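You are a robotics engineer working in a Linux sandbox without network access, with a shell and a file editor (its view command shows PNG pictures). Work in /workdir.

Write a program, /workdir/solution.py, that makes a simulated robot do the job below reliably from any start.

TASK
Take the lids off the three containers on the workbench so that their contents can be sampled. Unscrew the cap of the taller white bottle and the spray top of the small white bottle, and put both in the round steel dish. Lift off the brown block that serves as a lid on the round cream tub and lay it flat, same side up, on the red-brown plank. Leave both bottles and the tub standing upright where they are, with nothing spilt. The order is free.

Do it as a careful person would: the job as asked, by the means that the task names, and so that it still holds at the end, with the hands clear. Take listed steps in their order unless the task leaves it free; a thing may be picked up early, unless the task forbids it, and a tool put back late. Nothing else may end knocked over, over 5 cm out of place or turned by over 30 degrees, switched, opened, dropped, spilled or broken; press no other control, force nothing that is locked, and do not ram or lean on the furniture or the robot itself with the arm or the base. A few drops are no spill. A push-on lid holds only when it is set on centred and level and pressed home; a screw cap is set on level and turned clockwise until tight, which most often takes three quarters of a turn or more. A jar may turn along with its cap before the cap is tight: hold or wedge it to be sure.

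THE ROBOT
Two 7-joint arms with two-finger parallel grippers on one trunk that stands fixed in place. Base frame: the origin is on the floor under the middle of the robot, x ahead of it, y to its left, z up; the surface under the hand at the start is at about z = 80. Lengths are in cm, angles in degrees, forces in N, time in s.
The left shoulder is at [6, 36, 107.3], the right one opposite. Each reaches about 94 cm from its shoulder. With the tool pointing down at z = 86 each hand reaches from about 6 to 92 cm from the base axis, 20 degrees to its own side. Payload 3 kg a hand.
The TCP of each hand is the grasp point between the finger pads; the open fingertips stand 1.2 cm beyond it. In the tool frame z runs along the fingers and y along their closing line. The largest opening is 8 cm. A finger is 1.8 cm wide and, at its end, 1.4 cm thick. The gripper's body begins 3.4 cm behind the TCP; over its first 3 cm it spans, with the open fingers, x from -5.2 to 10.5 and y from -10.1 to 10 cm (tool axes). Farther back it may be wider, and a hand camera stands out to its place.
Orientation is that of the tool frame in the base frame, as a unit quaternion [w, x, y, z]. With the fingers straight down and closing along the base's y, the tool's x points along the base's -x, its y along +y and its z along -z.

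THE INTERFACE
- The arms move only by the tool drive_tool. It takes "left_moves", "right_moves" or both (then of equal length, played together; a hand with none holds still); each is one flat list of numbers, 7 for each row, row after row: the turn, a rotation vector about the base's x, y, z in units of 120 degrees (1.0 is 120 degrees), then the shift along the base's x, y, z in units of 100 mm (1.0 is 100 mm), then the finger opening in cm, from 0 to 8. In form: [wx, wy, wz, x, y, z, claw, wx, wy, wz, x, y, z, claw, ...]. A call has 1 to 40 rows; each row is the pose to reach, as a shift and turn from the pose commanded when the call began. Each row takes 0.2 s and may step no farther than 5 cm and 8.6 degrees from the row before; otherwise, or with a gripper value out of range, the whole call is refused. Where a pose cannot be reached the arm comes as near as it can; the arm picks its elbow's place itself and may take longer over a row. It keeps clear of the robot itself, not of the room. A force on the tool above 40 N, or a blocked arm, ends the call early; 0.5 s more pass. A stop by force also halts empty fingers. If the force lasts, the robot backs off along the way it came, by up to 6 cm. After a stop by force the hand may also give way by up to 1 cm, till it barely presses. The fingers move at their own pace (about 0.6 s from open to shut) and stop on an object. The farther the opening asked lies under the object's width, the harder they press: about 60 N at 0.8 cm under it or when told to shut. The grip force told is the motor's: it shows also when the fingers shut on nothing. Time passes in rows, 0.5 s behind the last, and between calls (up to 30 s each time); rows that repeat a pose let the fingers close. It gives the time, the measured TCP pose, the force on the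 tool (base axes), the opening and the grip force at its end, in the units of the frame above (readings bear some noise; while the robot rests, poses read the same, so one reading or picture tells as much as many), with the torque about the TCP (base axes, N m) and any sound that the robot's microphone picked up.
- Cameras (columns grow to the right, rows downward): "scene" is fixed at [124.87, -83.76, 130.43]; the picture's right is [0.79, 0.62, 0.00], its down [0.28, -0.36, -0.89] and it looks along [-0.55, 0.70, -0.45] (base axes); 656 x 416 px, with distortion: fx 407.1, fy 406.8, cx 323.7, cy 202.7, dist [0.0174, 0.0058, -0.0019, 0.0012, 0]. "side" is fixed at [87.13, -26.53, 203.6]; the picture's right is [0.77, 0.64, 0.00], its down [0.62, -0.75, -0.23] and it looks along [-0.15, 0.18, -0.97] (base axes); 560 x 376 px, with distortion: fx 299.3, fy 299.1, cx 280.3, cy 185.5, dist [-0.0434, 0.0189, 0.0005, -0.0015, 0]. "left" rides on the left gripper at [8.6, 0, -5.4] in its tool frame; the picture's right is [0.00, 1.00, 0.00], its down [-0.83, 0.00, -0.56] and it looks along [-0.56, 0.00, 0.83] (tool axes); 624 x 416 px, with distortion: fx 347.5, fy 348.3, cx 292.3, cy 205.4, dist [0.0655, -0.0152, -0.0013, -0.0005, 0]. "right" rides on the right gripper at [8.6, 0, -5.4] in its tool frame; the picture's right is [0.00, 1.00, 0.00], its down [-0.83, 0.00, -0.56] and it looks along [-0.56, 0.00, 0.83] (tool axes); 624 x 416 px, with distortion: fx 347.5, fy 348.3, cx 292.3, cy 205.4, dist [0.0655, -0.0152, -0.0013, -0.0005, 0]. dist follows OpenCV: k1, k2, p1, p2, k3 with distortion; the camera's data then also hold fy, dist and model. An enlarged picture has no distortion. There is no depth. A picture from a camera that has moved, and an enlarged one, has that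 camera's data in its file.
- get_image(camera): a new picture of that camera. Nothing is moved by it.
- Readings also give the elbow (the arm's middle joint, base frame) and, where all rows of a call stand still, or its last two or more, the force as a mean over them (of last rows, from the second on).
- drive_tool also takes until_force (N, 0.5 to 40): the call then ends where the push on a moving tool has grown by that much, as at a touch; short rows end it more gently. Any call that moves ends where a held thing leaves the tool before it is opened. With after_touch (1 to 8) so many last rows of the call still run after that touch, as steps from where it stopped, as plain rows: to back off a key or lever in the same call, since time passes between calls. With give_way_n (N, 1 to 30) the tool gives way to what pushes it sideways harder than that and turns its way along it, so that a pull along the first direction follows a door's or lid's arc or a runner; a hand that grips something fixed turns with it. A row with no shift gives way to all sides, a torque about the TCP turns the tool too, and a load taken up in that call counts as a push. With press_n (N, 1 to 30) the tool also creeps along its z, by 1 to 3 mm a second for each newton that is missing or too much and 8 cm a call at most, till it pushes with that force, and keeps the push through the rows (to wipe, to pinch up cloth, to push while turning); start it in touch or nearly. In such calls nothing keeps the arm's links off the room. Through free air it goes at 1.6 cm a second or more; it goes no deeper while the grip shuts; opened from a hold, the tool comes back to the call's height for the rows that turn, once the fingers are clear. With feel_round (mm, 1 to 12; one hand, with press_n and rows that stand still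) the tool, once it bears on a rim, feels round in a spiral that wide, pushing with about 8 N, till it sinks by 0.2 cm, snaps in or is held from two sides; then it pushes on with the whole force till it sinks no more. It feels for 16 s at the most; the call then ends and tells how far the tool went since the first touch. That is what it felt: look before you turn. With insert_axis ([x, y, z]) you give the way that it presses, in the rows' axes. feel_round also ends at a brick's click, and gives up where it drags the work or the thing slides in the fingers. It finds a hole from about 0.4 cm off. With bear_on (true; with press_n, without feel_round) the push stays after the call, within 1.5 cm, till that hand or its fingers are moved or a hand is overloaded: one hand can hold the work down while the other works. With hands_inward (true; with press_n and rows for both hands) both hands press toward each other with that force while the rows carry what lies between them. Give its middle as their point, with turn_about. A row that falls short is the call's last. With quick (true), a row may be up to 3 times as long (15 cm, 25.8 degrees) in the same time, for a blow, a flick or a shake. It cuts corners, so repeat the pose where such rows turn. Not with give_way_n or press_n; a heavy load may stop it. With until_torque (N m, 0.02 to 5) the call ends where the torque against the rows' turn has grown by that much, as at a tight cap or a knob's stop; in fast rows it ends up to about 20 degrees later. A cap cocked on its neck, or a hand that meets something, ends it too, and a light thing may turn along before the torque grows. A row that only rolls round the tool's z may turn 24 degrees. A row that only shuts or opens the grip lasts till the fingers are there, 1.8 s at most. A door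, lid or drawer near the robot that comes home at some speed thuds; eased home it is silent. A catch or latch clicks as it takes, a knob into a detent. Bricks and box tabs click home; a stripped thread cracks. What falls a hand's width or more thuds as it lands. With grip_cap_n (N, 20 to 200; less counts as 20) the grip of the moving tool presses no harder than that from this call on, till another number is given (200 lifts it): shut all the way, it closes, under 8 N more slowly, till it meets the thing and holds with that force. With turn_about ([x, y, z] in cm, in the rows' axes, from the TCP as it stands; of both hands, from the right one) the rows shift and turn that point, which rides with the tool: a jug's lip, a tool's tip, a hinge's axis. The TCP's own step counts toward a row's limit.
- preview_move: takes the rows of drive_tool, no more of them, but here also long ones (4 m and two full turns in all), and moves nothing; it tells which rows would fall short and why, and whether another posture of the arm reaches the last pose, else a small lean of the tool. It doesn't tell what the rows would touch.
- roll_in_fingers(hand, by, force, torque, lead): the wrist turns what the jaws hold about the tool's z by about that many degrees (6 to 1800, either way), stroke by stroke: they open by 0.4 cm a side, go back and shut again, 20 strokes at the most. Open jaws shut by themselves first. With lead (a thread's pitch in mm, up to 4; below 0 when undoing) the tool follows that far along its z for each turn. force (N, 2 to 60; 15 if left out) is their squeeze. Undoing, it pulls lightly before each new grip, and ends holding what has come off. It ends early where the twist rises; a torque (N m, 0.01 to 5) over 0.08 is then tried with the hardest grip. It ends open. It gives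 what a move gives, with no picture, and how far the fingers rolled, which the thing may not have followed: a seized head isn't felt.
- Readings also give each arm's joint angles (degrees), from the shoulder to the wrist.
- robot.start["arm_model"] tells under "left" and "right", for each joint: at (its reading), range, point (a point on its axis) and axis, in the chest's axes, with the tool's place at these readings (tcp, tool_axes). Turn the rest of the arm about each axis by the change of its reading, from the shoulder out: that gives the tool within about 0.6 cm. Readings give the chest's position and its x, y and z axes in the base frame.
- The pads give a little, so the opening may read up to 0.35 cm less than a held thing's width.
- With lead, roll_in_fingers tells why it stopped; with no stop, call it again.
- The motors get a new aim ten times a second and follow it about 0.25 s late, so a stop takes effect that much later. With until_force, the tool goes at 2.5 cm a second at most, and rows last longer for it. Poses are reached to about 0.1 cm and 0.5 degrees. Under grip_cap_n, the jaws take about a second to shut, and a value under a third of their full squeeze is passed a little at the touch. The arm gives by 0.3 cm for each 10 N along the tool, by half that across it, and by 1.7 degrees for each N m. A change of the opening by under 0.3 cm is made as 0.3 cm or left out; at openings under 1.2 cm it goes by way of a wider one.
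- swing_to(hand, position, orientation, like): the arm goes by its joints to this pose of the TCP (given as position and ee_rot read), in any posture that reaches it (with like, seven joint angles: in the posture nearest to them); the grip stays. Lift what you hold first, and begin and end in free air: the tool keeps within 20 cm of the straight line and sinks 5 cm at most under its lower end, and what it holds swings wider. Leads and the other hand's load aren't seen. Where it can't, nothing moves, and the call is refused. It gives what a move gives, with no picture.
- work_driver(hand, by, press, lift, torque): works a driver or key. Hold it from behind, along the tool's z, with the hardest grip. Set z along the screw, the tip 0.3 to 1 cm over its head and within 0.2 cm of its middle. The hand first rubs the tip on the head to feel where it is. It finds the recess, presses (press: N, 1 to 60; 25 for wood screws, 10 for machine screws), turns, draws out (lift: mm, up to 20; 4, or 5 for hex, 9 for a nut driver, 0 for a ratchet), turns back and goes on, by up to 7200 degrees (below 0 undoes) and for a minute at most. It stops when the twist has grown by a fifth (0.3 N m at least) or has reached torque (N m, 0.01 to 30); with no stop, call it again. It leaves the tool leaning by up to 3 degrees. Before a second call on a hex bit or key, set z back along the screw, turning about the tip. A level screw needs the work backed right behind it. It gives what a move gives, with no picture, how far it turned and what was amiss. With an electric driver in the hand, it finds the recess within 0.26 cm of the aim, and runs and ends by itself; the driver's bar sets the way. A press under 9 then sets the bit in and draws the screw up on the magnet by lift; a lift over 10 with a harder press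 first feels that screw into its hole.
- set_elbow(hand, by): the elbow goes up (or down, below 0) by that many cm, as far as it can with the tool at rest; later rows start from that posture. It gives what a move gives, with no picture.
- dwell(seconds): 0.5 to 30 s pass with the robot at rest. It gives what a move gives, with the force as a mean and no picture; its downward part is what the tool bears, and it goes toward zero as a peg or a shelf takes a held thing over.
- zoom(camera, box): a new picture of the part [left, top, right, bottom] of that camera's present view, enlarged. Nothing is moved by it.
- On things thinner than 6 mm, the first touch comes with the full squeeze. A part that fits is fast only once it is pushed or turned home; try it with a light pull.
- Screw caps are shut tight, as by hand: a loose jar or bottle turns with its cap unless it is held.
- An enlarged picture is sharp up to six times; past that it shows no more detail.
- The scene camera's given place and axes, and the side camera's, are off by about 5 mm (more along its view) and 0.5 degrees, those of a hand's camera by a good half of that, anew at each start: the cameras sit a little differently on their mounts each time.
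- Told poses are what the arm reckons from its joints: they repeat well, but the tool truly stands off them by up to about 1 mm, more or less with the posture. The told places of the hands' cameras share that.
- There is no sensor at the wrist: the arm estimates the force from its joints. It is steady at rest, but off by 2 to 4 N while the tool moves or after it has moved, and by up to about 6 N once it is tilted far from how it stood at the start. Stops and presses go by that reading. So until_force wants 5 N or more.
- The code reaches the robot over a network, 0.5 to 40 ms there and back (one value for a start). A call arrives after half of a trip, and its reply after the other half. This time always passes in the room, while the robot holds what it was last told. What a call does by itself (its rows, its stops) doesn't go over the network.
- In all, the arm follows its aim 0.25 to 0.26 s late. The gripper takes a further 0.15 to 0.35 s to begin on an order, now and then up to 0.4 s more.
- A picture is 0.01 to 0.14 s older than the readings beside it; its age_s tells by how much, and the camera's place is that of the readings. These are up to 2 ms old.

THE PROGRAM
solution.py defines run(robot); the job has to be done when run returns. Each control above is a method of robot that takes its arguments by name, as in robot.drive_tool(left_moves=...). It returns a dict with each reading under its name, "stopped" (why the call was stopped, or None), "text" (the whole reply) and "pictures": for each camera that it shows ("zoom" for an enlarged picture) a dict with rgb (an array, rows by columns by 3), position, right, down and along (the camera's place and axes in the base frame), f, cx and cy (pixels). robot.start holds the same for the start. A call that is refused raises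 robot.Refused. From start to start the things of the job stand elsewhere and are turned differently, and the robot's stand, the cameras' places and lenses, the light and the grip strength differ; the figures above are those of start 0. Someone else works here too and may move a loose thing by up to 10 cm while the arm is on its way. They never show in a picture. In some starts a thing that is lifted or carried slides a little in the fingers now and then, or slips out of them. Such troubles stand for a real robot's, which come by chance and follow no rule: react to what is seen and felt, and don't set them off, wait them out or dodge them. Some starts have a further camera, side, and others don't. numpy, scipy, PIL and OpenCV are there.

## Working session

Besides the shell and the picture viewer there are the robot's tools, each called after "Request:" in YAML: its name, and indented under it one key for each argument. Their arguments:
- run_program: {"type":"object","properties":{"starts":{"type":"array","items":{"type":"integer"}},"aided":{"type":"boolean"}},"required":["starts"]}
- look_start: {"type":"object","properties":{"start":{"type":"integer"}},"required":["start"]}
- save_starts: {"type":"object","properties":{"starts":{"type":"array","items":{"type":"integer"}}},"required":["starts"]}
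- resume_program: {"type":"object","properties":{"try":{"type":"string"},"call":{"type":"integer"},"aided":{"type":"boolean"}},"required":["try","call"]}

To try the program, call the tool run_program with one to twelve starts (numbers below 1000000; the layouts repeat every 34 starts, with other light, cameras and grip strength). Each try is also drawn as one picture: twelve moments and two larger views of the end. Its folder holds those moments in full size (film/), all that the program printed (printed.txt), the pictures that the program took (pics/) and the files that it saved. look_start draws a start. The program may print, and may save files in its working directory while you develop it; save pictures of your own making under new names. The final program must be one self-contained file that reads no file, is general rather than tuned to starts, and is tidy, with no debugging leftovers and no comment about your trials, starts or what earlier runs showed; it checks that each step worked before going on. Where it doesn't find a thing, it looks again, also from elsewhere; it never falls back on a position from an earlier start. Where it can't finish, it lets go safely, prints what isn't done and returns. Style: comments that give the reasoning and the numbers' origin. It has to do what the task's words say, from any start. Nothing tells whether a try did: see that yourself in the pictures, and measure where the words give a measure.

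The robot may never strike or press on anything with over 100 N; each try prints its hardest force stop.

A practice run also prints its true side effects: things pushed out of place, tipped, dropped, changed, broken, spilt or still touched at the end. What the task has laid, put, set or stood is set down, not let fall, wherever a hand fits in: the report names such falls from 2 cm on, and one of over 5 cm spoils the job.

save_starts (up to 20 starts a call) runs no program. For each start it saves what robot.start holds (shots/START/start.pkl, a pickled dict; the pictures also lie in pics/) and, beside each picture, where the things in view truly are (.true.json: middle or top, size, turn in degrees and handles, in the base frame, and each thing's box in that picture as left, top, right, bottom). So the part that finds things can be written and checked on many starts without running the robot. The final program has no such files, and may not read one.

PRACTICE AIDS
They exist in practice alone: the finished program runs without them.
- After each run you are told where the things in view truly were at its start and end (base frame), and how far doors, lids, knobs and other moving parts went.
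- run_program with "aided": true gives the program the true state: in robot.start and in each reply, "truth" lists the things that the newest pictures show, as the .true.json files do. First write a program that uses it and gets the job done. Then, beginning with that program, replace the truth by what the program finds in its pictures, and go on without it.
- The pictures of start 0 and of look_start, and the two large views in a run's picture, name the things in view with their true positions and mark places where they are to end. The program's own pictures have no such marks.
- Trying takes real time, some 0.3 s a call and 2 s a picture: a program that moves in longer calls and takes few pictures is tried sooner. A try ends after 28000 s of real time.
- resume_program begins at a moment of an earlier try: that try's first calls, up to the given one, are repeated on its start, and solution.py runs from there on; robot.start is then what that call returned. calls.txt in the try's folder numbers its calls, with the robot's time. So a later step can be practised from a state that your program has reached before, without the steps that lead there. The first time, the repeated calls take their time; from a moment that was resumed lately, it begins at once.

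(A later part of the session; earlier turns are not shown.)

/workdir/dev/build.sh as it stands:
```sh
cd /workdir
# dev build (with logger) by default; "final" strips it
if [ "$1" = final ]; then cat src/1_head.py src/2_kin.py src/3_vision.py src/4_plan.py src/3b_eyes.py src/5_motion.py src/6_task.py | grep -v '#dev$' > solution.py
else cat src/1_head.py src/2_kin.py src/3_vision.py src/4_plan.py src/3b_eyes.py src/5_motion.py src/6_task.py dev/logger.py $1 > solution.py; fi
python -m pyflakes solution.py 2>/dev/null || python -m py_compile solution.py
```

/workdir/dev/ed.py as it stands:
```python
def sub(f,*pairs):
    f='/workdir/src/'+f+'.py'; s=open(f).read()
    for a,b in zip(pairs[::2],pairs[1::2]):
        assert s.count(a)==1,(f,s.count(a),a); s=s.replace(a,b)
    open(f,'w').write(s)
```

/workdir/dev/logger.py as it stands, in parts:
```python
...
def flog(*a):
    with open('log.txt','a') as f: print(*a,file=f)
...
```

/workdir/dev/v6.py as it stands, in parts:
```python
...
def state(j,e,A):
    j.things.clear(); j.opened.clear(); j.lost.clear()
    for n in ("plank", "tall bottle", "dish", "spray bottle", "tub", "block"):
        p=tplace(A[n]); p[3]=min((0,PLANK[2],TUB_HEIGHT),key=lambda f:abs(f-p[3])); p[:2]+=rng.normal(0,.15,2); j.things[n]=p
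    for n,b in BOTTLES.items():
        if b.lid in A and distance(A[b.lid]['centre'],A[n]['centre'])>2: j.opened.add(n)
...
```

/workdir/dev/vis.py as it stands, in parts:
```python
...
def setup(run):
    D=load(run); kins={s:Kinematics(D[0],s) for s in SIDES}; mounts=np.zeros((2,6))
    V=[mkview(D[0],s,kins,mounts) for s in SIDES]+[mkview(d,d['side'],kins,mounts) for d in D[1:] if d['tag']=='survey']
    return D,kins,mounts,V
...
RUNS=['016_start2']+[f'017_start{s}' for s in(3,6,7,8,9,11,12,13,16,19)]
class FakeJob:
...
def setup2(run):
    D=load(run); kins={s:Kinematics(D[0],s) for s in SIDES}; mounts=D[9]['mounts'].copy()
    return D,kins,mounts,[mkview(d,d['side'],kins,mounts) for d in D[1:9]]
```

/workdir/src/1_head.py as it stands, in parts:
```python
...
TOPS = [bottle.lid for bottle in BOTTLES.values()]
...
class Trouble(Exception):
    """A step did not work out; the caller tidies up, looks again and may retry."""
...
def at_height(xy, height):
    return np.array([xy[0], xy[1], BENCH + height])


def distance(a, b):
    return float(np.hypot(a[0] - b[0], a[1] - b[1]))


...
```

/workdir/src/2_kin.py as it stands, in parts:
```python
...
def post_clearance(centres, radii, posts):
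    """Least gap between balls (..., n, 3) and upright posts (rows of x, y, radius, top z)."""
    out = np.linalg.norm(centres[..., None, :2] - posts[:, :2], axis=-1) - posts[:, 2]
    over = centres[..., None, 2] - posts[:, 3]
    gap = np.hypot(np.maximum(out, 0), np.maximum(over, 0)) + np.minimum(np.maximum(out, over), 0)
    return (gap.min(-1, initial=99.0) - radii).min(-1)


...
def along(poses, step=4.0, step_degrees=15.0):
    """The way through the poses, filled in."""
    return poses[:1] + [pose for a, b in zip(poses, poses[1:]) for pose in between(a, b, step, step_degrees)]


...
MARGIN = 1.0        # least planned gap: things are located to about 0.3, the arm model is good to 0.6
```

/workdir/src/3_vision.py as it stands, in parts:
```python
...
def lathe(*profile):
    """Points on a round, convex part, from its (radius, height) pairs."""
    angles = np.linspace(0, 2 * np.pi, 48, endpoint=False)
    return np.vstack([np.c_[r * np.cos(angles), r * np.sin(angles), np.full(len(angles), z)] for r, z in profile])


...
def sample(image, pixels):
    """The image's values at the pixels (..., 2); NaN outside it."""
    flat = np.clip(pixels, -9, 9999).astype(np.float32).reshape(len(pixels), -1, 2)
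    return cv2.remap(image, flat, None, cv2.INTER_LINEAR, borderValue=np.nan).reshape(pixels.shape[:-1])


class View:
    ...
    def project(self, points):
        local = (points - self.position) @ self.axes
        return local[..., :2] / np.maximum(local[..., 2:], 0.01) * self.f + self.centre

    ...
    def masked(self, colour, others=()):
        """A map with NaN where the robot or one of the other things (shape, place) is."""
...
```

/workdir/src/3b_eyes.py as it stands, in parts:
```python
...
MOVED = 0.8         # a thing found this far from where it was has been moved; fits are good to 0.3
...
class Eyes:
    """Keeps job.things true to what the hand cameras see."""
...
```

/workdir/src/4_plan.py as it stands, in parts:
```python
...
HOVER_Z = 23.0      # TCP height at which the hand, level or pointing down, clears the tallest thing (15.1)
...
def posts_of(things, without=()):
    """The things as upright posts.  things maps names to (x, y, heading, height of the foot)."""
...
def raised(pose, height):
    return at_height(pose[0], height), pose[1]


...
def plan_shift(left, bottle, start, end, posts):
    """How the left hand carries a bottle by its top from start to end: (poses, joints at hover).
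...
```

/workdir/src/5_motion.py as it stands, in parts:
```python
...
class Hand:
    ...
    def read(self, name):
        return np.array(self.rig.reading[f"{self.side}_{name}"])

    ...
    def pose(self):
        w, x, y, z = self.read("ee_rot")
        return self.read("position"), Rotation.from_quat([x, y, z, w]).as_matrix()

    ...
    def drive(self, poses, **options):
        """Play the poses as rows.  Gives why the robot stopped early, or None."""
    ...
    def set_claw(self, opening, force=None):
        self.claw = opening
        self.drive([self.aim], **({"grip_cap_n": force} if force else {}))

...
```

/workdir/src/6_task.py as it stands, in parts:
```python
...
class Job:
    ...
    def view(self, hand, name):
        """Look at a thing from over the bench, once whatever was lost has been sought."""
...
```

View /workdir/dev/v.png

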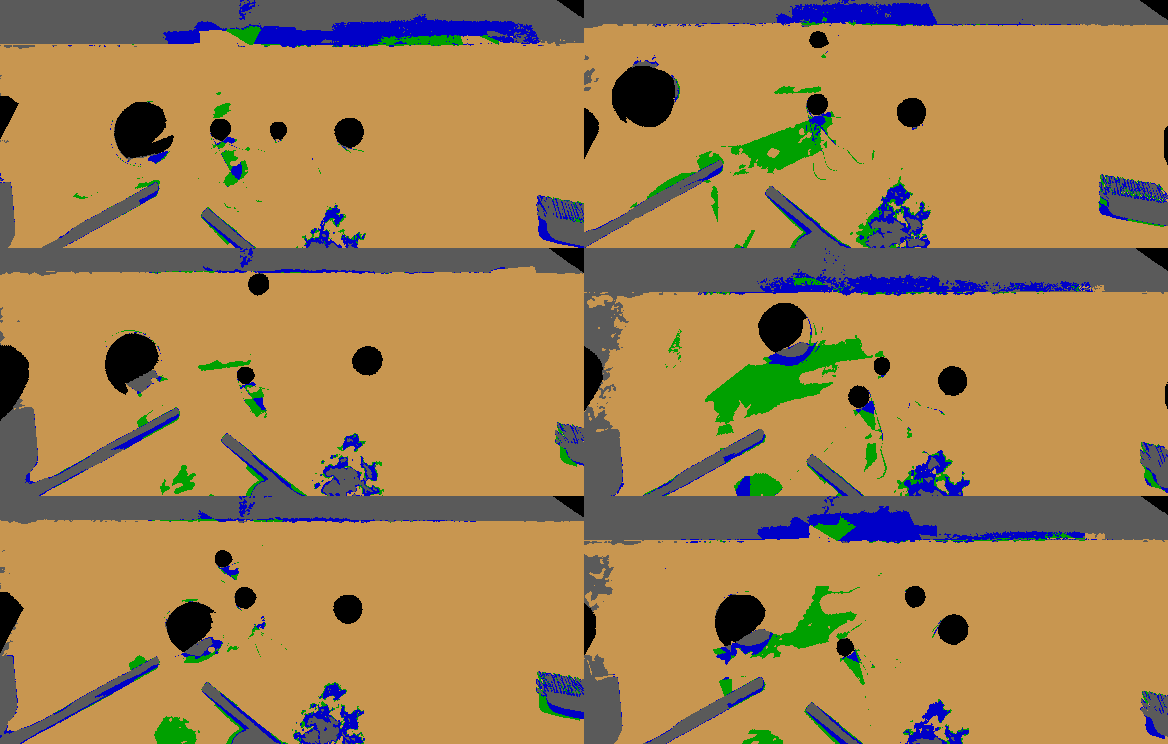

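```bash
cd /workdir/dev && python - <<'EOF'
from ed import sub
sub('3b_eyes',
'''        ring = at_height(spot, 0) + lathe((radius / 2, 0), (radius, 0))[::4]
        shown = [sample(view.masked("pale"), view.project(ring)) < 0.3 for view in self.overview]
        known = post_clearance(ring[:, None], 0.0, posts_of(self.things)) < 1.0
        return bool((np.any(shown, axis=0) | known).all())
''','''        def bench_share(points):
            pale = np.array([sample(view.masked("pale"), view.project(points)) for view in self.overview])
            known = post_clearance(points[:, None], 0.0, posts_of(self.things)) < 1.0
            return np.where(known, 1.0, (pale < 0.3).sum(0) / np.maximum(np.isfinite(pale).sum(0), 1))

        # The floor takes on the bench's colour in patches, so the bench's near edge is judged along its length.
        line = np.linspace(*(at_height((spot[0] - radius, y), 0) for y in (-50, 65)), 60)
        ring = at_height(spot, 0) + lathe((radius / 2, 0), (radius, 0))[::4]
        return bool(np.mean(bench_share(line) > 0.6) > (0.8 if spot[0] < 65 else 0) and (bench_share(ring) > 0.3).all())
''')
sub('4_plan','def plan_shift(left, bottle, start, end, posts):','def plan_shift(left, bottle, start, end, posts, is_bare):',
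'if post_clearance(line, bottle.radius, posts) < MARGIN:','if post_clearance(line, bottle.radius, posts) < MARGIN or not all(map(is_bare, corners[1:-1])):',
'''            if opening and plan_shift(left, bottle, xy, spot, wider) and plan_shift(left, bottle, spot, xy, wider):
''','''            if opening and all(plan_shift(left, bottle, a, b, wider, is_bare) for a, b in ((xy, spot), (spot, xy))):
''')
sub('6_task','goal, posts_of(planned, [name]))','goal, posts_of(planned, [name]), self.eyes.is_bare)')
EOF
cat > v10.py <<'EOF'
from v6 import *
import glob
for run in [r.split('/')[-1] for r in sorted(glob.glob('/workdir/runs/02[01]_start*'))]+RUNS:
    if run in RUNS: D,kins,mounts,V=setup(run)
    else: D,kins,mounts,V=setup2(run)
    j=FakeJob(); e=Eyes(j); state(j,e,D[1]['all']); e.overview=V; out=''
    for x in np.arange(42,66,1.):
        line=np.linspace(*(at_height((x,y),0) for y in(-50,65)),60)
        pale=np.array([sample(v.masked('pale'),v.project(line)) for v in V]); known=post_clearance(line[:,None],0.,posts_of(j.things))<1
        out+=f" {int(100*np.mean(np.where(known,1,(pale<.3).sum(0)/np.maximum(np.isfinite(pale).sum(0),1))>.6)):3d}"
    print(f'{run[9:]:3}',out)
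EOF
python v10.py
```

```text
13     0   0   0   0   0   0   5   6   1  63 100 100 100 100 100 100  98 100 100 100  98  96  98  96
15     0   0   0   0   0   0   0   5   6  10  15  13   5  10  80 100 100 100 100  98  98 100 100 100
17     0   0   0   0  41 100 100 100 100  98 100 100 100 100  98 100  98  95  93  96 100 100 100 100
18     0   0   0   1  43 100 100  98  98  98  98  96  98 100  98 100 100 100 100 100 100 100 100 100
20     5   8   8  10  48 100 100 100 100 100 100 100  98  98  98  98  96  95  93  98  96 100 100  98
21     5   8   8  10  61  98  96  98 100 100 100 100 100 100 100 100 100 100 100 100 100 100 100 100
22     0   0   0   0   0   0   8   8  11  85  98 100 100 100 100  98  98  96  98  95  96  96  95  96
23     0   0   0   0   1   3   8   8  11  75 100 100 100 100 100 100 100 100 100 100 100 100 100  98
24     0   0   0   0   0   3  13  20  21  58 100 100 100 100 100 100 100 100 100 100 100 100 100 100
2      0   0   0   0   0   1   5   5  15  85 100 100 100 100 100 100 100 100 100 100 100 100 100  96
3      0   0   1   6  46 100 100 100 100 100 100  98  93  93  98  96  95  95  98 100 100 100 100 100
6      0   0   0   0   0   0   1   5  13  53 100 100 100 100 100 100 100  96  95  95  95  96  96  98
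7      0   0   0   0   0   0   0  10  11  21  25  21  13  15  76 100 100 100 100 100  96  96  96  96
8      0   0   0   0   0   1   3   6   8  56 100  98 100 100 100 100 100 100 100  98 100 100 100  96
9      0   0   1   6  75 100 100 100 100  98 100 100  96  95  96  98 100 100 100 100 100 100 100 100
11     0   0   0   0   0   0   6  13  20  68 100 100 100 100 100 100 100 100 100 100 100 100  98 100
12     0   0   0   0   0   0   3   3  11  38  98 100  98  96  93  93  90  96 100 100 100 100 100 100
13     0   0   0   0   0   0   3   6   3  40  98 100 100 100 100  98  98  98  96  98  98  96  96  95
16     0   0   0   0   0   0   0   6   1  15  16  16  18  16  98 100 100 100 100 100 100  98  96  93
19     0   0   0   0   0   3  11  15  18  86 100 100 100 100 100 100 100 100 100 100 100 100 100 100
```

```bash
cd /workdir/dev && python - <<'EOF'
from ed import sub
sub('3b_eyes',
'''        line = np.linspace(*(at_height((spot[0] - radius, y), 0) for y in (-50, 65)), 60)
''','''        line = np.linspace(*(at_height((min(spot[0] - radius, 65), y), 0) for y in (-50, 65)), 60)
''','''> 0.6) > (0.8 if spot[0] < 65 else 0) and''','''> 0.6) > 0.7 and''')
EOF
cat > inj_drop.py <<'EOF'

_carry=Job.carry; _dropped=set()
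def carry(self,hand,name,way):
    if name in _dropped or name not in DROP: return _carry(self,hand,name,way)
    _dropped.add(name); rng=np.random.default_rng(int(abs(self.robot.start['right_position'][0]*100))+len(name))
    k=max(1,int(len(way)*rng.uniform(.25,.8))); _carry(self,hand,name,way[:k]); flog('DROP',name,hand.pose[0])
    hand.set_claw(min(8,float(hand.read('finger_gap'))+1.5)); hand.drive([hand.aim]*5); hand.claw=0.0
    _carry(self,hand,name,way[k:k+3] or way[-1:])
    raise Trouble('injected drop')
Job.carry=carry
DROP=('cap','spray top','block')
EOF
cd ..; sh dev/build.sh dev/inj_drop.py
```

```text
(no output)
```

Request:
run_program:
  starts: [25]
  aided: true

```text
start 25: the program ran to its end; ended at 482 s after 380 calls; force stops 0; side effects: none; picture: runs/022_start25/film.png
truly, at the start (base frame, cm): refill bottle middle [55.6, 12.5, 87.4], turned 31.0 degrees; steel parts dish middle [60.9, 55.2, 81.9], turned -160.0 degrees; small spray bottle middle [62.8, 27.2, 85.1], turned -28.0 degrees; sanding block middle [73.0, -5.0, 90.0], turned 90.0 degrees; hardwood plank middle [69.2, -32.8, 80.9], turned -36.0 degrees; bottle cap middle [55.6, 12.5, 94.3], turned 31.0 degrees; spray button middle [62.8, 27.2, 91.5], slid to -0.0 (shut 0.0, open 0.4); sprayer collar middle [62.8, 27.2, 89.8], turned -28.0 degrees; screw tub middle [73.0, -5.0, 84.3], turned 90.0 degrees
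truly, at the end (base frame, cm): refill bottle middle [55.8, 12.9, 87.4], turned 42.0 degrees; steel parts dish middle [60.9, 55.2, 81.9], turned -160.0 degrees; small spray bottle middle [62.8, 27.2, 85.1], turned -28.0 degrees; sanding block middle [69.2, -32.7, 83.3], turned 144.0 degrees; hardwood plank middle [69.2, -32.8, 80.9], turned -36.0 degrees; spray button middle [62.8, 27.2, 91.5], slid to -0.0 (shut 0.0, open 0.4); sprayer collar middle [62.8, 27.2, 89.8], turned -28.0 degrees; bottle cap middle [57.1, 24.8, 80.8], turned -60.0 degrees
truly, parts that move: spray button slides from 0 (shut) to 4 (open) mm: -0 at the start, -0 to -0 on the way, -0 at the end
injected drop; looking again
injected drop; looking again
no way to the dish; looking again
no way to the dish; looking again
the cap has been moved; looking again
the cap has been moved; looking again
no way to the dish; looking again
no way to the dish; looking again
the cap has been moved; looking again
the cap has been moved; looking again
no way to the dish; looking again
the cap has been moved; looking again
not done: the cap is not in the dish
not done: the spray bottle is still shut
```

```bash
cd /workdir && grep -v 'stroke\|pull' runs/022_start25/log.txt | sed -n '7,75p' | cut -c1-190
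```

```text
STEP the block is not on the plank call 24 t 22.3
     p9 plank s1.00 v1.0 e0.13
     p10 block s1.00 v1.0 e0.12
     p11 block s1.00 v1.0 e0.11
     p12 block s1.00 v1.0 e0.17
DROP block [ 71.48 -15.96  92.07]
JUMP call 42 lay_block/carry/set_claw/drive block  10.3 [71.5, -16.1, 91.8] [72.4, -16.0, 81.5] 0
STEP the block is not on the plank call 49 t 65.7
   find p14 block: [ 72.3 -16.  108.5   0. ] cork12 s0.96 v2.0 e0.14 | [ 71.4 -13.5 108.4   0. ] cork12 s0.61 v2.0 e2.69
     p15 plank s1.00 v1.0 e0.14
     p16 block s0.88 v1.0 e0.11
     p17 block s0.90 v1.0 e0.22
     p18 block s0.99 v1.0 e0.07
     p19 plank s1.00 v0.1 e0.12
     p20 block s1.00 v1.0 e0.24
     p21 plank s1.00 v0.8 e0.16
STEP the tall bottle is still shut call 81 t 108.0
     p22 dish s1.00 v1.0 e0.24
     p23 tall bottle s0.98 v1.0 e0.15
     p24 tall bottle s1.00 v1.0 e0.06
     p25 tall bottle s1.00 v0.8 e0.07
     p26 tall bottle s0.99 v0.7 e0.18
DROP cap [56.98 22.49 95.  ]
JUMP call 126 put_in_dish/carry/set_claw/drive cap  14.1 [57.1, 22.5, 94.8] [56.9, 24.4, 80.8] 0
JUMP call 134 let_go_of_bottle/release/set_claw/drive tall bottle  0.5 [55.6, 12.5, 87.4] [56.0, 12.8, 87.4] 0
STEP the cap is not in the dish call 140 t 192.2
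     p28 tall bottle s1.00 v0.9 e0.12
     p29 dish s1.00 v1.0 e0.28
     p29 sharp cap s0.000 v1
     p30 sharp cap s0.000 v1
   find p31 cap: [57.  24.5  0.   0. ] pale1 s0.98 v2.0 e0.14 | [56.8 24.5  2.9  0. ] pale6 s0.56 v2.0 e0.18
     p32 cap s0.99 v1.0 e0.09
     p33 cap s1.00 v0.4 e0.16
     p34 cap s1.00 v1.0 e0.13
STEP the cap is not in the dish call 171 t 226.7
     p35 tall bottle s1.00 v1.0 e0.13
     p36 dish s1.00 v1.0 e0.28
     p36 sharp cap s0.000 v1
     p37 sharp cap s0.000 v1
   find p38 cap: [57.  24.5  0.   0. ] pale1 s1.00 v2.0 e0.13 | [56.7 24.5  1.7  0. ] pale6 s0.53 v2.0 e0.22
     p39 cap s1.00 v1.0 e0.12
     p40 cap s1.00 v0.4 e0.16
     p41 cap s1.00 v1.0 e0.14
   STOP call 197 work/get_clear/withdraw/drive stopped in row 1 (left hand): the force on the tool changed by as much as was asked; the commanded pose now li
STEP the tall bottle is not back in its place call 202 t 264.9
     p42 tall bottle s1.00 v1.0 e0.15
STEP the spray bottle is still shut call 205 t 267.1
     p43 dish s1.00 v1.0 e0.28
     p44 spray bottle s1.00 v1.0 e0.14
     p45 spray bottle s1.00 v1.0 e0.18
STEP the spray bottle is still shut call 217 t 283.0
     p46 dish s1.00 v1.0 e0.25
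     p47 spray bottle s1.00 v1.0 e0.12
     p48 spray bottle s1.00 v1.0 e0.20
STEP the cap is not in the dish call 229 t 296.8
     p49 tall bottle s0.99 v1.0 e0.13
     p50 dish s1.00 v1.0 e0.24
     p50 sharp cap s0.000 v1
     p51 sharp cap s0.000 v1
   find p52 cap: [57.  24.6  0.   0. ] pale1 s1.00 v2.0 e0.08 | [ 56.6  24.7 149.7   0. ] pale6 s0.57 v2.0 e0.40
     p53 cap s1.00 v1.0 e0.08
     p54 cap s1.00 v0.4 e0.12
     p55 cap s1.00 v1.0 e0.12
   STOP call 255 work/get_clear/withdraw/drive stopped in row 1 (left hand): the force on the tool changed by as much as was asked; the commanded pose now li
STEP the cap is not in the dish call 260 t 333.4
     p56 tall bottle s1.00 v1.0 e0.12
     p57 dish s1.00 v1.0 e0.27
     p57 sharp cap s0.000 v1
     p58 sharp cap s0.000 v1
```

View /workdir/runs/022_start25/film.png

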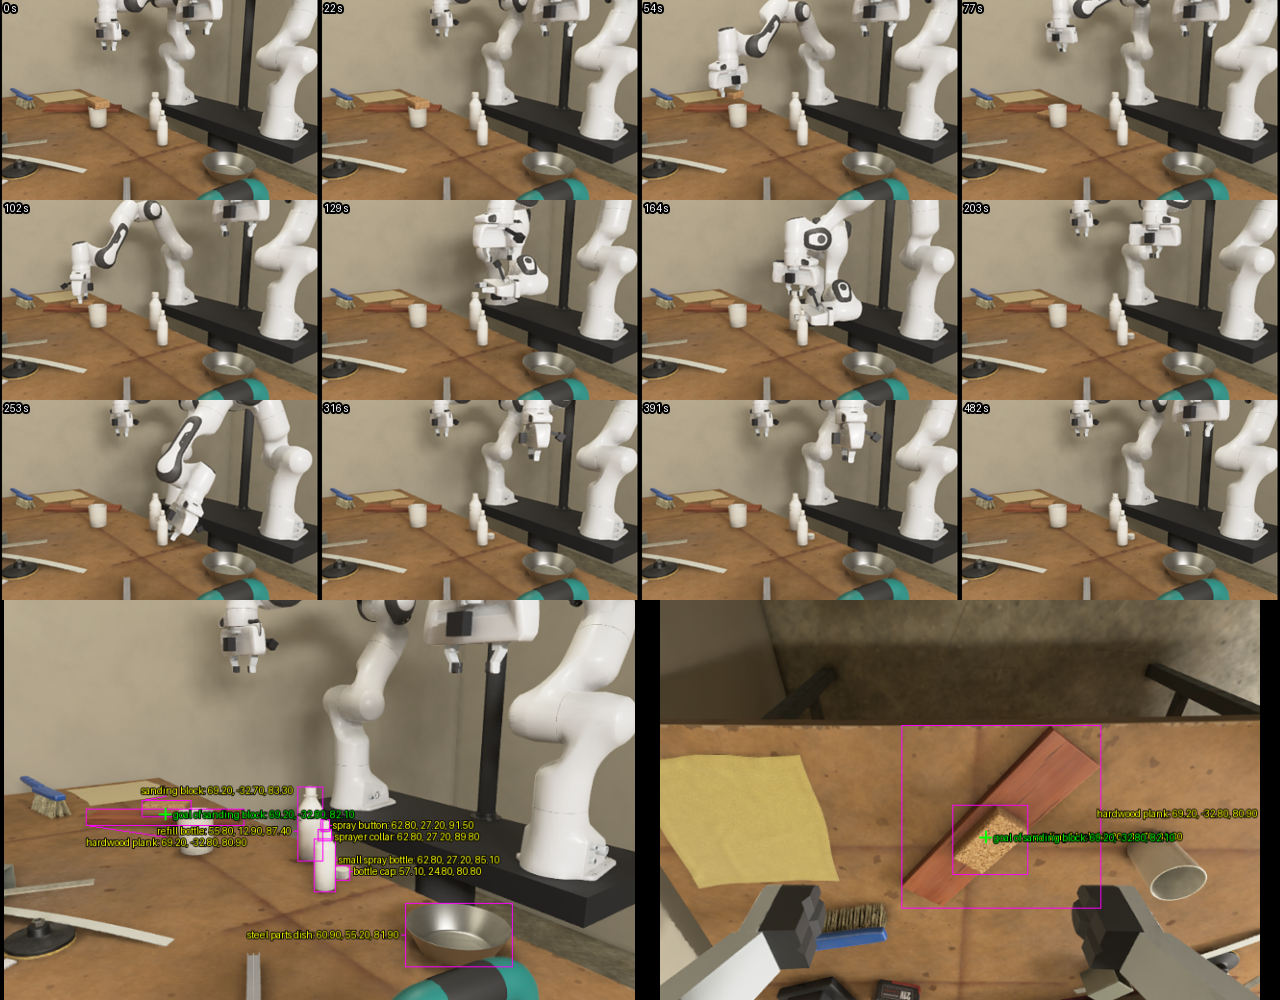

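```bash
cd /workdir/dev && python - <<'EOF'
from ed import sub
sub('4_plan','along([start, *way[::2], way[-1], raised(down, HOVER_Z)])','along([*way[::2], way[-1], raised(down, HOVER_Z)])')
sub('6_task','''            moved = key in self.lost or distance(self.things[key], place) > MOVED
''','''            moved = (key in self.lost and key not in TOPS) or distance(self.things[key], place) > MOVED
''')
EOF
cd ..; sh dev/build.sh dev/inj_drop.py
```

```text
(no output)
```

Request:
run_program:
  starts: [25,26,27,28,29,30]
  aided: true

```text
start 25: the program ran to its end; ended at 590 s after 418 calls; force stops 0; side effects: none; picture: runs/023_start25/film.png
truly, at the start (base frame, cm): refill bottle middle [55.6, 12.5, 87.4], turned 31.0 degrees; steel parts dish middle [60.9, 55.2, 81.9], turned -160.0 degrees; small spray bottle middle [62.8, 27.2, 85.1], turned -28.0 degrees; sanding block middle [73.0, -5.0, 90.0], turned 90.0 degrees; hardwood plank middle [69.2, -32.8, 80.9], turned -36.0 degrees; bottle cap middle [55.6, 12.5, 94.3], turned 31.0 degrees; spray button middle [62.8, 27.2, 91.5], slid to -0.0 (shut 0.0, open 0.4); sprayer collar middle [62.8, 27.2, 89.8], turned -28.0 degrees; screw tub middle [73.0, -5.0, 84.3], turned 90.0 degrees
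truly, at the end (base frame, cm): refill bottle middle [55.6, 12.6, 87.4], turned 31.0 degrees; steel parts dish middle [60.9, 55.2, 81.9], turned -160.0 degrees; small spray bottle middle [62.8, 27.3, 85.1], turned -27.0 degrees; sanding block middle [69.2, -32.7, 83.3], turned 144.0 degrees; hardwood plank middle [69.2, -32.8, 80.9], turned -36.0 degrees; sprayer collar middle [56.7, 48.2, 81.3], turned 62.0 degrees; spray button middle [57.7, 46.9, 80.9], slid to -0.0 (shut 0.0, open 0.4); bottle cap middle [60.2, 53.8, 81.2], turned -59.0 degrees
truly, parts that move: spray button slides from 0 (shut) to 4 (open) mm: -0 at the start, -0 to -0 on the way, -0 at the end
injected drop; looking again
injected drop; looking again
injected drop; looking again
the spray top cannot be found; looking again
the spray top cannot be found; looking again
the spray top cannot be found; looking again
the spray top cannot be found; looking again
the spray top cannot be found; looking again
not done: the spray top is not in the dish

start 26: the program ran to its end; ended at 415 s after 333 calls; force stops 2, the hardest at 40 N; side effects: none; picture: runs/023_start26/film.png
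truly, at the start (base frame, cm): refill bottle middle [60.3, 20.8, 87.4], turned 11.0 degrees; steel parts dish middle [65.8, 40.3, 81.9], turned 4.0 degrees; small spray bottle middle [67.1, 2.8, 85.1], turned -42.0 degrees; sanding block middle [68.0, -10.0, 90.0], turned 90.0 degrees; hardwood plank middle [63.0, -36.5, 80.9], turned 103.0 degrees; bottle cap middle [60.3, 20.8, 94.3], turned 11.0 degrees; spray button middle [67.1, 2.8, 91.5], slid to -0.0 (shut 0.0, open 0.4); sprayer collar middle [67.1, 2.8, 89.8], turned -42.0 degrees; screw tub middle [68.0, -10.0, 84.3], turned 90.0 degrees
truly, at the end (base frame, cm): refill bottle middle [60.3, 20.9, 87.4], turned 11.0 degrees; steel parts dish middle [65.8, 40.3, 81.9], turned 4.0 degrees; small spray bottle middle [67.1, 2.8, 85.1], turned -39.0 degrees; sanding block middle [69.7, -27.3, 81.5], turned 104.0 degrees; hardwood plank middle [62.8, -36.6, 80.9], turned 104.0 degrees; bottle cap middle [65.4, 37.6, 81.2], turned -34.0 degrees; spray button middle [65.2, 42.0, 81.3], slid to -0.0 (shut 0.0, open 0.4); sprayer collar middle [66.9, 42.0, 81.7], turned 115.0 degrees
truly, parts that move: spray button slides from 0 (shut) to 4 (open) mm: -0 at the start, -0 to 4 on the way, -0 at the end
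the right hand did not arrive: out of reach; looking again
the right hand did not arrive: out of reach
the right hand did not arrive: stopped in row 1 (right hand): the force on the tool changed by as much as was asked; the commanded pose now lies on the row's line, as far along as the tool got; looking again
injected drop; looking again
injected drop; looking again
the right hand did not arrive: stopped in row 1 (right hand): the force on the tool changed by as much as was asked; the commanded pose now lies on the row's line, as far along as the tool got; looking again
the left arm's swing was stopped: stopped (right hand): the force on the tool passed its limit at 40 N (the readings are from after the stop); the commanded pose is now the measured one
the right hand did not arrive: stopped in row 1 (right hand): the force on the tool changed by as much as was asked; the commanded pose now lies on the row's line, as far along as the tool got; looking again
the right hand did not arrive: stopped in row 1 (right hand): the force on the tool changed by as much as was asked; the commanded pose now lies on the row's line, as far along as the tool got; looking again
the left arm's swing was stopped: stopped (right hand): the force on the tool passed its limit at 40 N (the readings are from after the stop); the commanded pose is now the measured one
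not done: the block is not on the plank

start 27: the program ran to its end; ended at 419 s after 305 calls; force stops 0; side effects: none; picture: runs/023_start27/film.png
truly, at the start (base frame, cm): refill bottle middle [56.3, 3.1, 87.4], turned 80.0 degrees; steel parts dish middle [63.3, 57.8, 81.9], turned -11.0 degrees; small spray bottle middle [56.0, 28.8, 85.1], turned 107.0 degrees; sanding block middle [73.0, -10.0, 90.0], turned 90.0 degrees; hardwood plank middle [83.8, -33.9, 80.9], turned -152.0 degrees; spray button middle [56.0, 28.8, 91.5], slid to -0.0 (shut 0.0, open 0.4); sprayer collar middle [56.0, 28.8, 89.8], turned 107.0 degrees; screw tub middle [73.0, -10.0, 84.3], turned 90.0 degrees; bottle cap middle [56.3, 3.1, 94.3], turned 80.0 degrees
truly, at the end (base frame, cm): refill bottle middle [56.4, 3.2, 87.4], turned 85.0 degrees; steel parts dish middle [63.3, 57.8, 81.9], turned -11.0 degrees; small spray bottle middle [56.0, 28.7, 85.1], turned 111.0 degrees; sanding block middle [84.0, -33.7, 83.3], turned 28.0 degrees; hardwood plank middle [83.8, -33.9, 80.9], turned -152.0 degrees; bottle cap middle [61.6, 57.1, 81.2], turned 108.0 degrees
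truly, parts that move: spray button slides from 0 (shut) to 4 (open) mm: -0 at the start, -0 to -0 on the way, -0 at the end; battery release button slides from 0 (shut) to 4 (open) mm: -0 at the start, -0 to -0 on the way, -0 at the end; blower trigger slides from 0 (shut) to 7 (open) mm: -0 at the start, -0 to -0 on the way, -0 at the end; charge gauge key slides from 0 (shut) to 2 (open) mm: -0 at the start, -0 to -0 on the way, -0 at the end
injected drop; looking again
injected drop; looking again
injected drop; looking again

start 28: the program ran to its end; ended at 383 s after 303 calls; force stops 0; side effects: sanding block was dropped, not set down; sanding block doesn't lie flat; picture: runs/023_start28/film.png
truly, at the start (base frame, cm): refill bottle middle [63.0, 11.6, 87.4], turned -33.0 degrees; steel parts dish middle [59.8, 45.2, 81.9], turned -168.0 degrees; small spray bottle middle [55.5, 22.2, 85.1], turned -159.0 degrees; sanding block middle [73.0, -5.0, 90.0], turned 90.0 degrees; hardwood plank middle [78.3, -17.5, 80.9], turned -179.0 degrees; spray button middle [55.5, 22.2, 91.5], slid to -0.0 (shut 0.0, open 0.4); sprayer collar middle [55.5, 22.2, 89.8], turned -159.0 degrees; bottle cap middle [63.0, 11.6, 94.3], turned -33.0 degrees; screw tub middle [73.0, -5.0, 84.3], turned 90.0 degrees
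truly, at the end (base frame, cm): refill bottle middle [63.1, 11.3, 87.4], turned -33.0 degrees; steel parts dish middle [59.8, 45.2, 81.9], turned -168.0 degrees; small spray bottle middle [55.6, 22.1, 85.1], turned -155.0 degrees; sanding block middle [77.3, -10.5, 82.8], turned 34.0 degrees; hardwood plank middle [78.3, -17.5, 80.9], turned -179.0 degrees; sprayer collar middle [58.4, 43.3, 81.7], turned -178.0 degrees; spray button middle [58.8, 44.9, 81.3], slid to -0.0 (shut 0.0, open 0.4); bottle cap middle [61.4, 45.1, 81.2], turned 126.0 degrees
truly, parts that move: spray button slides from 0 (shut) to 4 (open) mm: -0 at the start, -0 to -0 on the way, -0 at the end
injected drop; looking again
no way to take the block to the plank; looking again
injected drop; looking again
injected drop; looking again
no way to take the block to the plank; looking again
no way to take the block to the plank; looking again
no way to take the block to the plank; looking again
not done: the block is not on the plank

start 29: the program ran to its end; ended at 606 s after 446 calls; force stops 0; side effects: sanding block tipped; sanding block was dropped, not set down; sanding block doesn't lie flat; picture: runs/023_start29/film.png
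truly, at the start (base frame, cm): refill bottle middle [65.3, 5.8, 87.4], turned -137.0 degrees; steel parts dish middle [73.6, 47.0, 81.9], turned -33.0 degrees; small spray bottle middle [72.6, 10.6, 85.1], turned 171.0 degrees; sanding block middle [78.0, -10.0, 90.0], turned 90.0 degrees; hardwood plank middle [78.5, -26.9, 80.9], turned 161.0 degrees; bottle cap middle [65.3, 5.8, 94.3], turned -137.0 degrees; spray button middle [72.6, 10.6, 91.5], slid to -0.0 (shut 0.0, open 0.4); sprayer collar middle [72.6, 10.6, 89.8], turned 171.0 degrees; screw tub middle [78.0, -10.0, 84.3], turned 90.0 degrees
truly, at the end (base frame, cm): refill bottle middle [65.2, 5.3, 87.4], turned -138.0 degrees; steel parts dish middle [73.6, 47.0, 81.9], turned -33.0 degrees; small spray bottle middle [72.6, 10.6, 85.1], turned 166.0 degrees; sanding block middle [79.7, -17.9, 82.5], turned -179.0 degrees; hardwood plank middle [78.5, -26.9, 80.9], turned 161.0 degrees
truly, parts that move: spray button slides from 0 (shut) to 4 (open) mm: -0 at the start, -0 to -0 on the way, -0 at the end; blower trigger slides from 0 (shut) to 7 (open) mm: -0 at the start, -0 to -0 on the way, -0 at the end
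injected drop; looking again
the block cannot be found; looking again
injected drop; looking again
injected drop; looking again
the block cannot be found; looking again
the block cannot be found; looking again
the block cannot be found; looking again
the block cannot be found; looking again
the block cannot be found; looking again
not done: the block is not on the plank

start 30: the program ran to its end; ended at 500 s after 379 calls; force stops 0; side effects: sanding block doesn't lie flat; picture: runs/023_start30/film.png
truly, at the start (base frame, cm): refill bottle middle [53.9, 25.5, 87.4], turned 155.0 degrees; steel parts dish middle [67.6, 49.4, 81.9], turned -7.0 degrees; small spray bottle middle [67.1, 31.6, 85.1], turned 9.0 degrees; sanding block middle [73.0, -5.0, 90.0], turned 90.0 degrees; hardwood plank middle [73.7, -31.2, 80.9], turned 170.0 degrees; bottle cap middle [53.9, 25.5, 94.3], turned 155.0 degrees; spray button middle [67.1, 31.6, 91.5], slid to -0.0 (shut 0.0, open 0.4); sprayer collar middle [67.1, 31.6, 89.8], turned 9.0 degrees; screw tub middle [73.0, -5.0, 84.3], turned 90.0 degrees
truly, at the end (base frame, cm): refill bottle middle [53.9, 25.7, 87.4], turned 165.0 degrees; steel parts dish middle [67.6, 49.4, 81.9], turned -7.0 degrees; small spray bottle middle [67.1, 31.7, 85.1], turned 6.0 degrees; sanding block middle [73.7, -24.4, 82.6], turned 170.0 degrees; hardwood plank middle [73.7, -31.3, 80.9], turned 170.0 degrees; bottle cap middle [65.7, 48.8, 81.2], turned 145.0 degrees
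truly, parts that move: spray button slides from 0 (shut) to 4 (open) mm: -0 at the start, -0 to -0 on the way, -0 at the end
the right hand did not arrive: out of reach; looking again
the right hand did not arrive: out of reach
the right hand did not arrive: stopped in row 1 (right hand): the force on the tool changed by as much as was asked; the commanded pose now lies on the row's line, as far along as the tool got; looking again
injected drop; looking again
injected drop; looking again
the right hand did not arrive: stopped in row 1 (right hand): the force on the tool changed by as much as was asked; the commanded pose now lies on the row's line, as far along as the tool got; looking again
the right hand did not arrive: stopped in row 1 (right hand): the force on the tool changed by as much as was asked; the commanded pose now lies on the row's line, as far along as the tool got; looking again
the block has been moved; looking again
not done: the block is not on the plank
```

```bash
cd /workdir && for s in 26 30; do echo == $s; grep -v 'stroke\|pull' runs/023_start$s/log.txt | sed -n '7,26p' | cut -c1-170; done; sed -n '38,50p' runs/023_start26/calls.txt | tr '\n' ';'; grep -h 'DROP\|JUMP' runs/023_start2[5789]/log.txt | cut -c1-150; grep 'find.*spray top' runs/023_start25/log.txt | head -8 | cut -c1-170;  grep 'find.*block' runs/023_start29/log.txt | sed -n 2,5p | cut -c1-170
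```

```text
== 26
STEP the block is not on the plank call 24 t 22.3
     p9 plank s1.00 v1.0 e0.15
     p10 block s0.99 v1.0 e0.10
     p11 block s0.99 v0.9 e0.07
     p12 block s0.99 v0.9 e0.19
DROP block [ 65.63 -23.15  84.99]
JUMP call 42 lay_block/carry/set_claw/drive block  3.0 [65.6, -23.3, 84.8] [67.5, -23.9, 82.5] 20
JUMP call 44 carry/carry/go/drive block held 2.1 [67.5, -23.9, 82.5] [67.7, -27.5, 83.3] 0
JUMP call 46 release/nudge/go/drive block  0.9 [67.9, -27.4, 83.0] [68.5, -27.6, 82.4] 18
STEP the block is not on the plank call 47 t 63.0
   find p14 block: [ 69.1 -27.5 102.7   0. ] cork12 s0.83 v2.0 e0.61 | [ 42.6 -30.4  90.5   8.5] cork12 s0.81 v1.3 e26.07
     p15 plank s1.00 v0.9 e0.19
     p16 block s0.84 v1.0 e0.68
     p17 block s0.84 v1.0 e0.55
     p18 block s0.74 v1.0 e0.45
   STOP call 69 work/lay_block/go/drive stopped in row 1 (right hand): the force on the tool changed by as much as was asked; the commanded pose now l
JUMP call 71 release/nudge/go/drive block  1.1 [68.9, -27.5, 82.3] [69.7, -27.3, 81.5] 0
STEP the tall bottle is still shut call 74 t 93.2
     p19 dish s0.97 v1.0 e0.18
     p20 tall bottle s0.98 v1.0 e0.21
== 30
STEP the block is not on the plank call 24 t 23.5
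     p9 plank s1.00 v1.0 e0.05
     p10 block s0.98 v1.0 e0.15
     p11 block s1.00 v1.0 e0.10
     p12 block s0.99 v1.0 e0.05
DROP block [ 73.42 -23.71  85.03]
JUMP call 42 lay_block/carry/set_claw/drive block  2.5 [73.4, -23.7, 84.8] [73.9, -22.8, 82.5] 16
JUMP call 44 carry/carry/go/drive block held 2.1 [73.9, -22.8, 82.5] [73.5, -26.5, 83.3] 0
JUMP call 46 release/nudge/go/drive block  2.0 [73.5, -26.5, 83.3] [73.6, -24.6, 82.6] 24
STEP the block is not on the plank call 46 t 66.0
   find p14 block: [ 74.1 -24.5 169.    0. ] cork12 s0.74 v2.0 e0.52 | [ 76.7 -24.9  -7.7   0. ] cork12 s0.53 v2.0 e3.11
     p15 plank s1.00 v0.8 e0.03
     p16 block s0.92 v1.0 e0.62
     p17 block s0.94 v1.0 e0.26
     p18 block s0.80 v1.0 e0.14
   STOP call 68 work/lay_block/go/drive stopped in row 1 (right hand): the force on the tool changed by as much as was asked; the commanded pose now l
STEP the tall bottle is still shut call 73 t 101.8
     p19 dish s1.00 v1.0 e0.11
     p20 tall bottle s0.95 v1.0 e0.09
     p21 tall bottle s0.91 v1.0 e0.05
38 48.7 s drive_tool;39 50.8 s drive_tool;40 52.4 s drive_tool;41 55.1 s drive_tool;42 56.2 s drive_tool;43 57.7 s drive_tool;44 58.8 s drive_tool;45 60.4 s drive_tool;46 61.7 s drive_tool;47 63.0 s drive_tool;48 63.7 s drive_tool;49 65.9 s swing_to;50 66.6 s drive_tool;DROP block [ 71.48 -14.75  92.1 ]
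JUMP call 42 lay_block/carry/set_claw/drive block  10.4 [71.5, -14.9, 91.8] [70.4, -15.4, 81.5] 0
JUMP call 42 lay_block/carry/set_claw/drive tub  2.5 [73.0, -5.0, 84.3] [73.2, -2.6, 84.9] 15
JUMP call 43 work/lay_block/carry/drive tub  2.1 [73.2, -2.6, 84.9] [72.7, -4.5, 84.3] 0
DROP cap [57.1  22.47 95.01]
JUMP call 126 put_in_dish/carry/set_claw/drive cap  13.6 [57.1, 22.4, 94.8] [57.1, 22.5, 81.2] 0
DROP spray top [61.98 41.13 87.04]
JUMP call 225 put_in_dish/carry/set_claw/drive spray top  10.3 [62.0, 41.1, 86.7] [56.8, 48.2, 81.3] 104
DROP block [ 76.81 -18.48  91.93]
JUMP call 42 lay_block/carry/set_claw/drive block  10.1 [76.8, -18.5, 91.7] [76.8, -18.5, 81.6] 0
DROP cap [60.69 34.8  95.02]
JUMP call 133 put_in_dish/carry/set_claw/drive cap  14.0 [60.7, 34.8, 94.8] [60.7, 34.8, 80.8] 0
DROP spray top [59.42 42.2  87.03]
JUMP call 233 put_in_dish/carry/set_claw/drive spray top  6.0 [59.5, 42.2, 86.7] [59.5, 42.2, 80.7] 0
DROP block [ 75.58 -11.23  91.97]
JUMP call 42 lay_block/carry/set_claw/drive block  9.2 [75.6, -11.3, 91.8] [77.3, -10.5, 82.8] 14
DROP cap [60.38 34.36 87.09]
JUMP call 114 put_in_dish/carry/set_claw/drive cap  8.0 [60.4, 34.3, 86.9] [63.5, 30.1, 80.8] 180
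DROP spray top [57.49 39.5  86.95]
JUMP call 232 put_in_dish/carry/set_claw/drive spray top  2.6 [57.6, 39.5, 86.7] [58.0, 39.7, 84.1] 30
JUMP call 234 carry/carry/go/drive spray top held 3.2 [58.0, 39.7, 84.1] [58.4, 43.3, 81.7] 104
DROP block [ 77.96 -11.78  92.04]
JUMP call 42 lay_block/carry/set_claw/drive block  2.0 [78.0, -11.9, 91.8] [78.7, -12.2, 90.0] 0
JUMP call 44 carry/carry/go/drive block held 1.0 [78.7, -12.2, 90.0] [78.1, -17.2, 90.1] 0
JUMP call 46 withdraw/release/set_claw/drive block  7.6 [78.1, -17.2, 89.9] [79.7, -17.9, 82.5] 168
DROP cap [69.91 26.99 87.01]
JUMP call 130 put_in_dish/carry/set_claw/drive cap  6.3 [69.8, 26.9, 86.9] [70.3, 25.5, 80.8] 0
DROP spray top [74.19 42.32 87.01]
JUMP call 245 put_in_dish/carry/set_claw/drive spray top  5.8 [74.2, 42.3, 86.7] [73.9, 43.6, 81.1] 0
JUMP call 254 let_go_of_bottle/release/set_claw/drive spray bottle  0.5 [72.6, 20.6, 85.1] [72.9, 20.2, 85.1] 0
   find p47 spray top: [ 57.2  47.5 299.7   0. ] pale12 s0.72 v2.0 e0.88 | [56.9 48.1  0.   0. ] pale1 s0.41 v2.0 e0.23
   find p48 spray top: [ 57.2  47.5 300.6   0. ] pale12 s0.56 v3.0 e0.86 | [56.8 48.1  0.   0. ] pale1 s0.27 v3.0 e0.16
   find p49 spray top: [ 57.2  47.5 304.    0. ] pale12 s0.48 v4.0 e0.87 | [56.9 48.1  0.   0. ] pale1 s0.25 v4.0 e0.21
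   find p50 spray top: [ 57.2  47.6 309.8   0. ] pale12 s0.45 v4.0 e0.83 | [57.1 48.3  0.   0. ] pale1 s0.34 v4.0 e0.41
   find p51 spray top: 
   find p52 spray top: 
   find p53 spray top: 
   find p54 spray top: 
   find p14 block: [ 78.3 -21.6 163.9   0. ] cork12 s0.38 v2.0 e3.91 | [ 76.6 -20.7 137.4   0. ] cork12 s0.38 v2.0 e4.19
   find p15 block: [ 79.8 -21.8 167.6   0. ] cork12 s0.43 v3.0 e3.90 | [ 75.4 -21.8 156.6   8.5] cork12 s0.38 v3.0 e5.80
   find p16 block: [ 78.4 -21.4 163.9   0. ] cork12 s0.42 v4.0 e3.78 | [ 75.4 -21.8 158.3   8.5] cork12 s0.41 v3.8 e5.82
   find p17 block: [ 80.2 -18.9  16.7   0. ] cork12 s0.47 v4.0 e1.07 | [ 53.5 -26.5  89.4   8.5] cork12 s0.43 v2.4 e27.58
```

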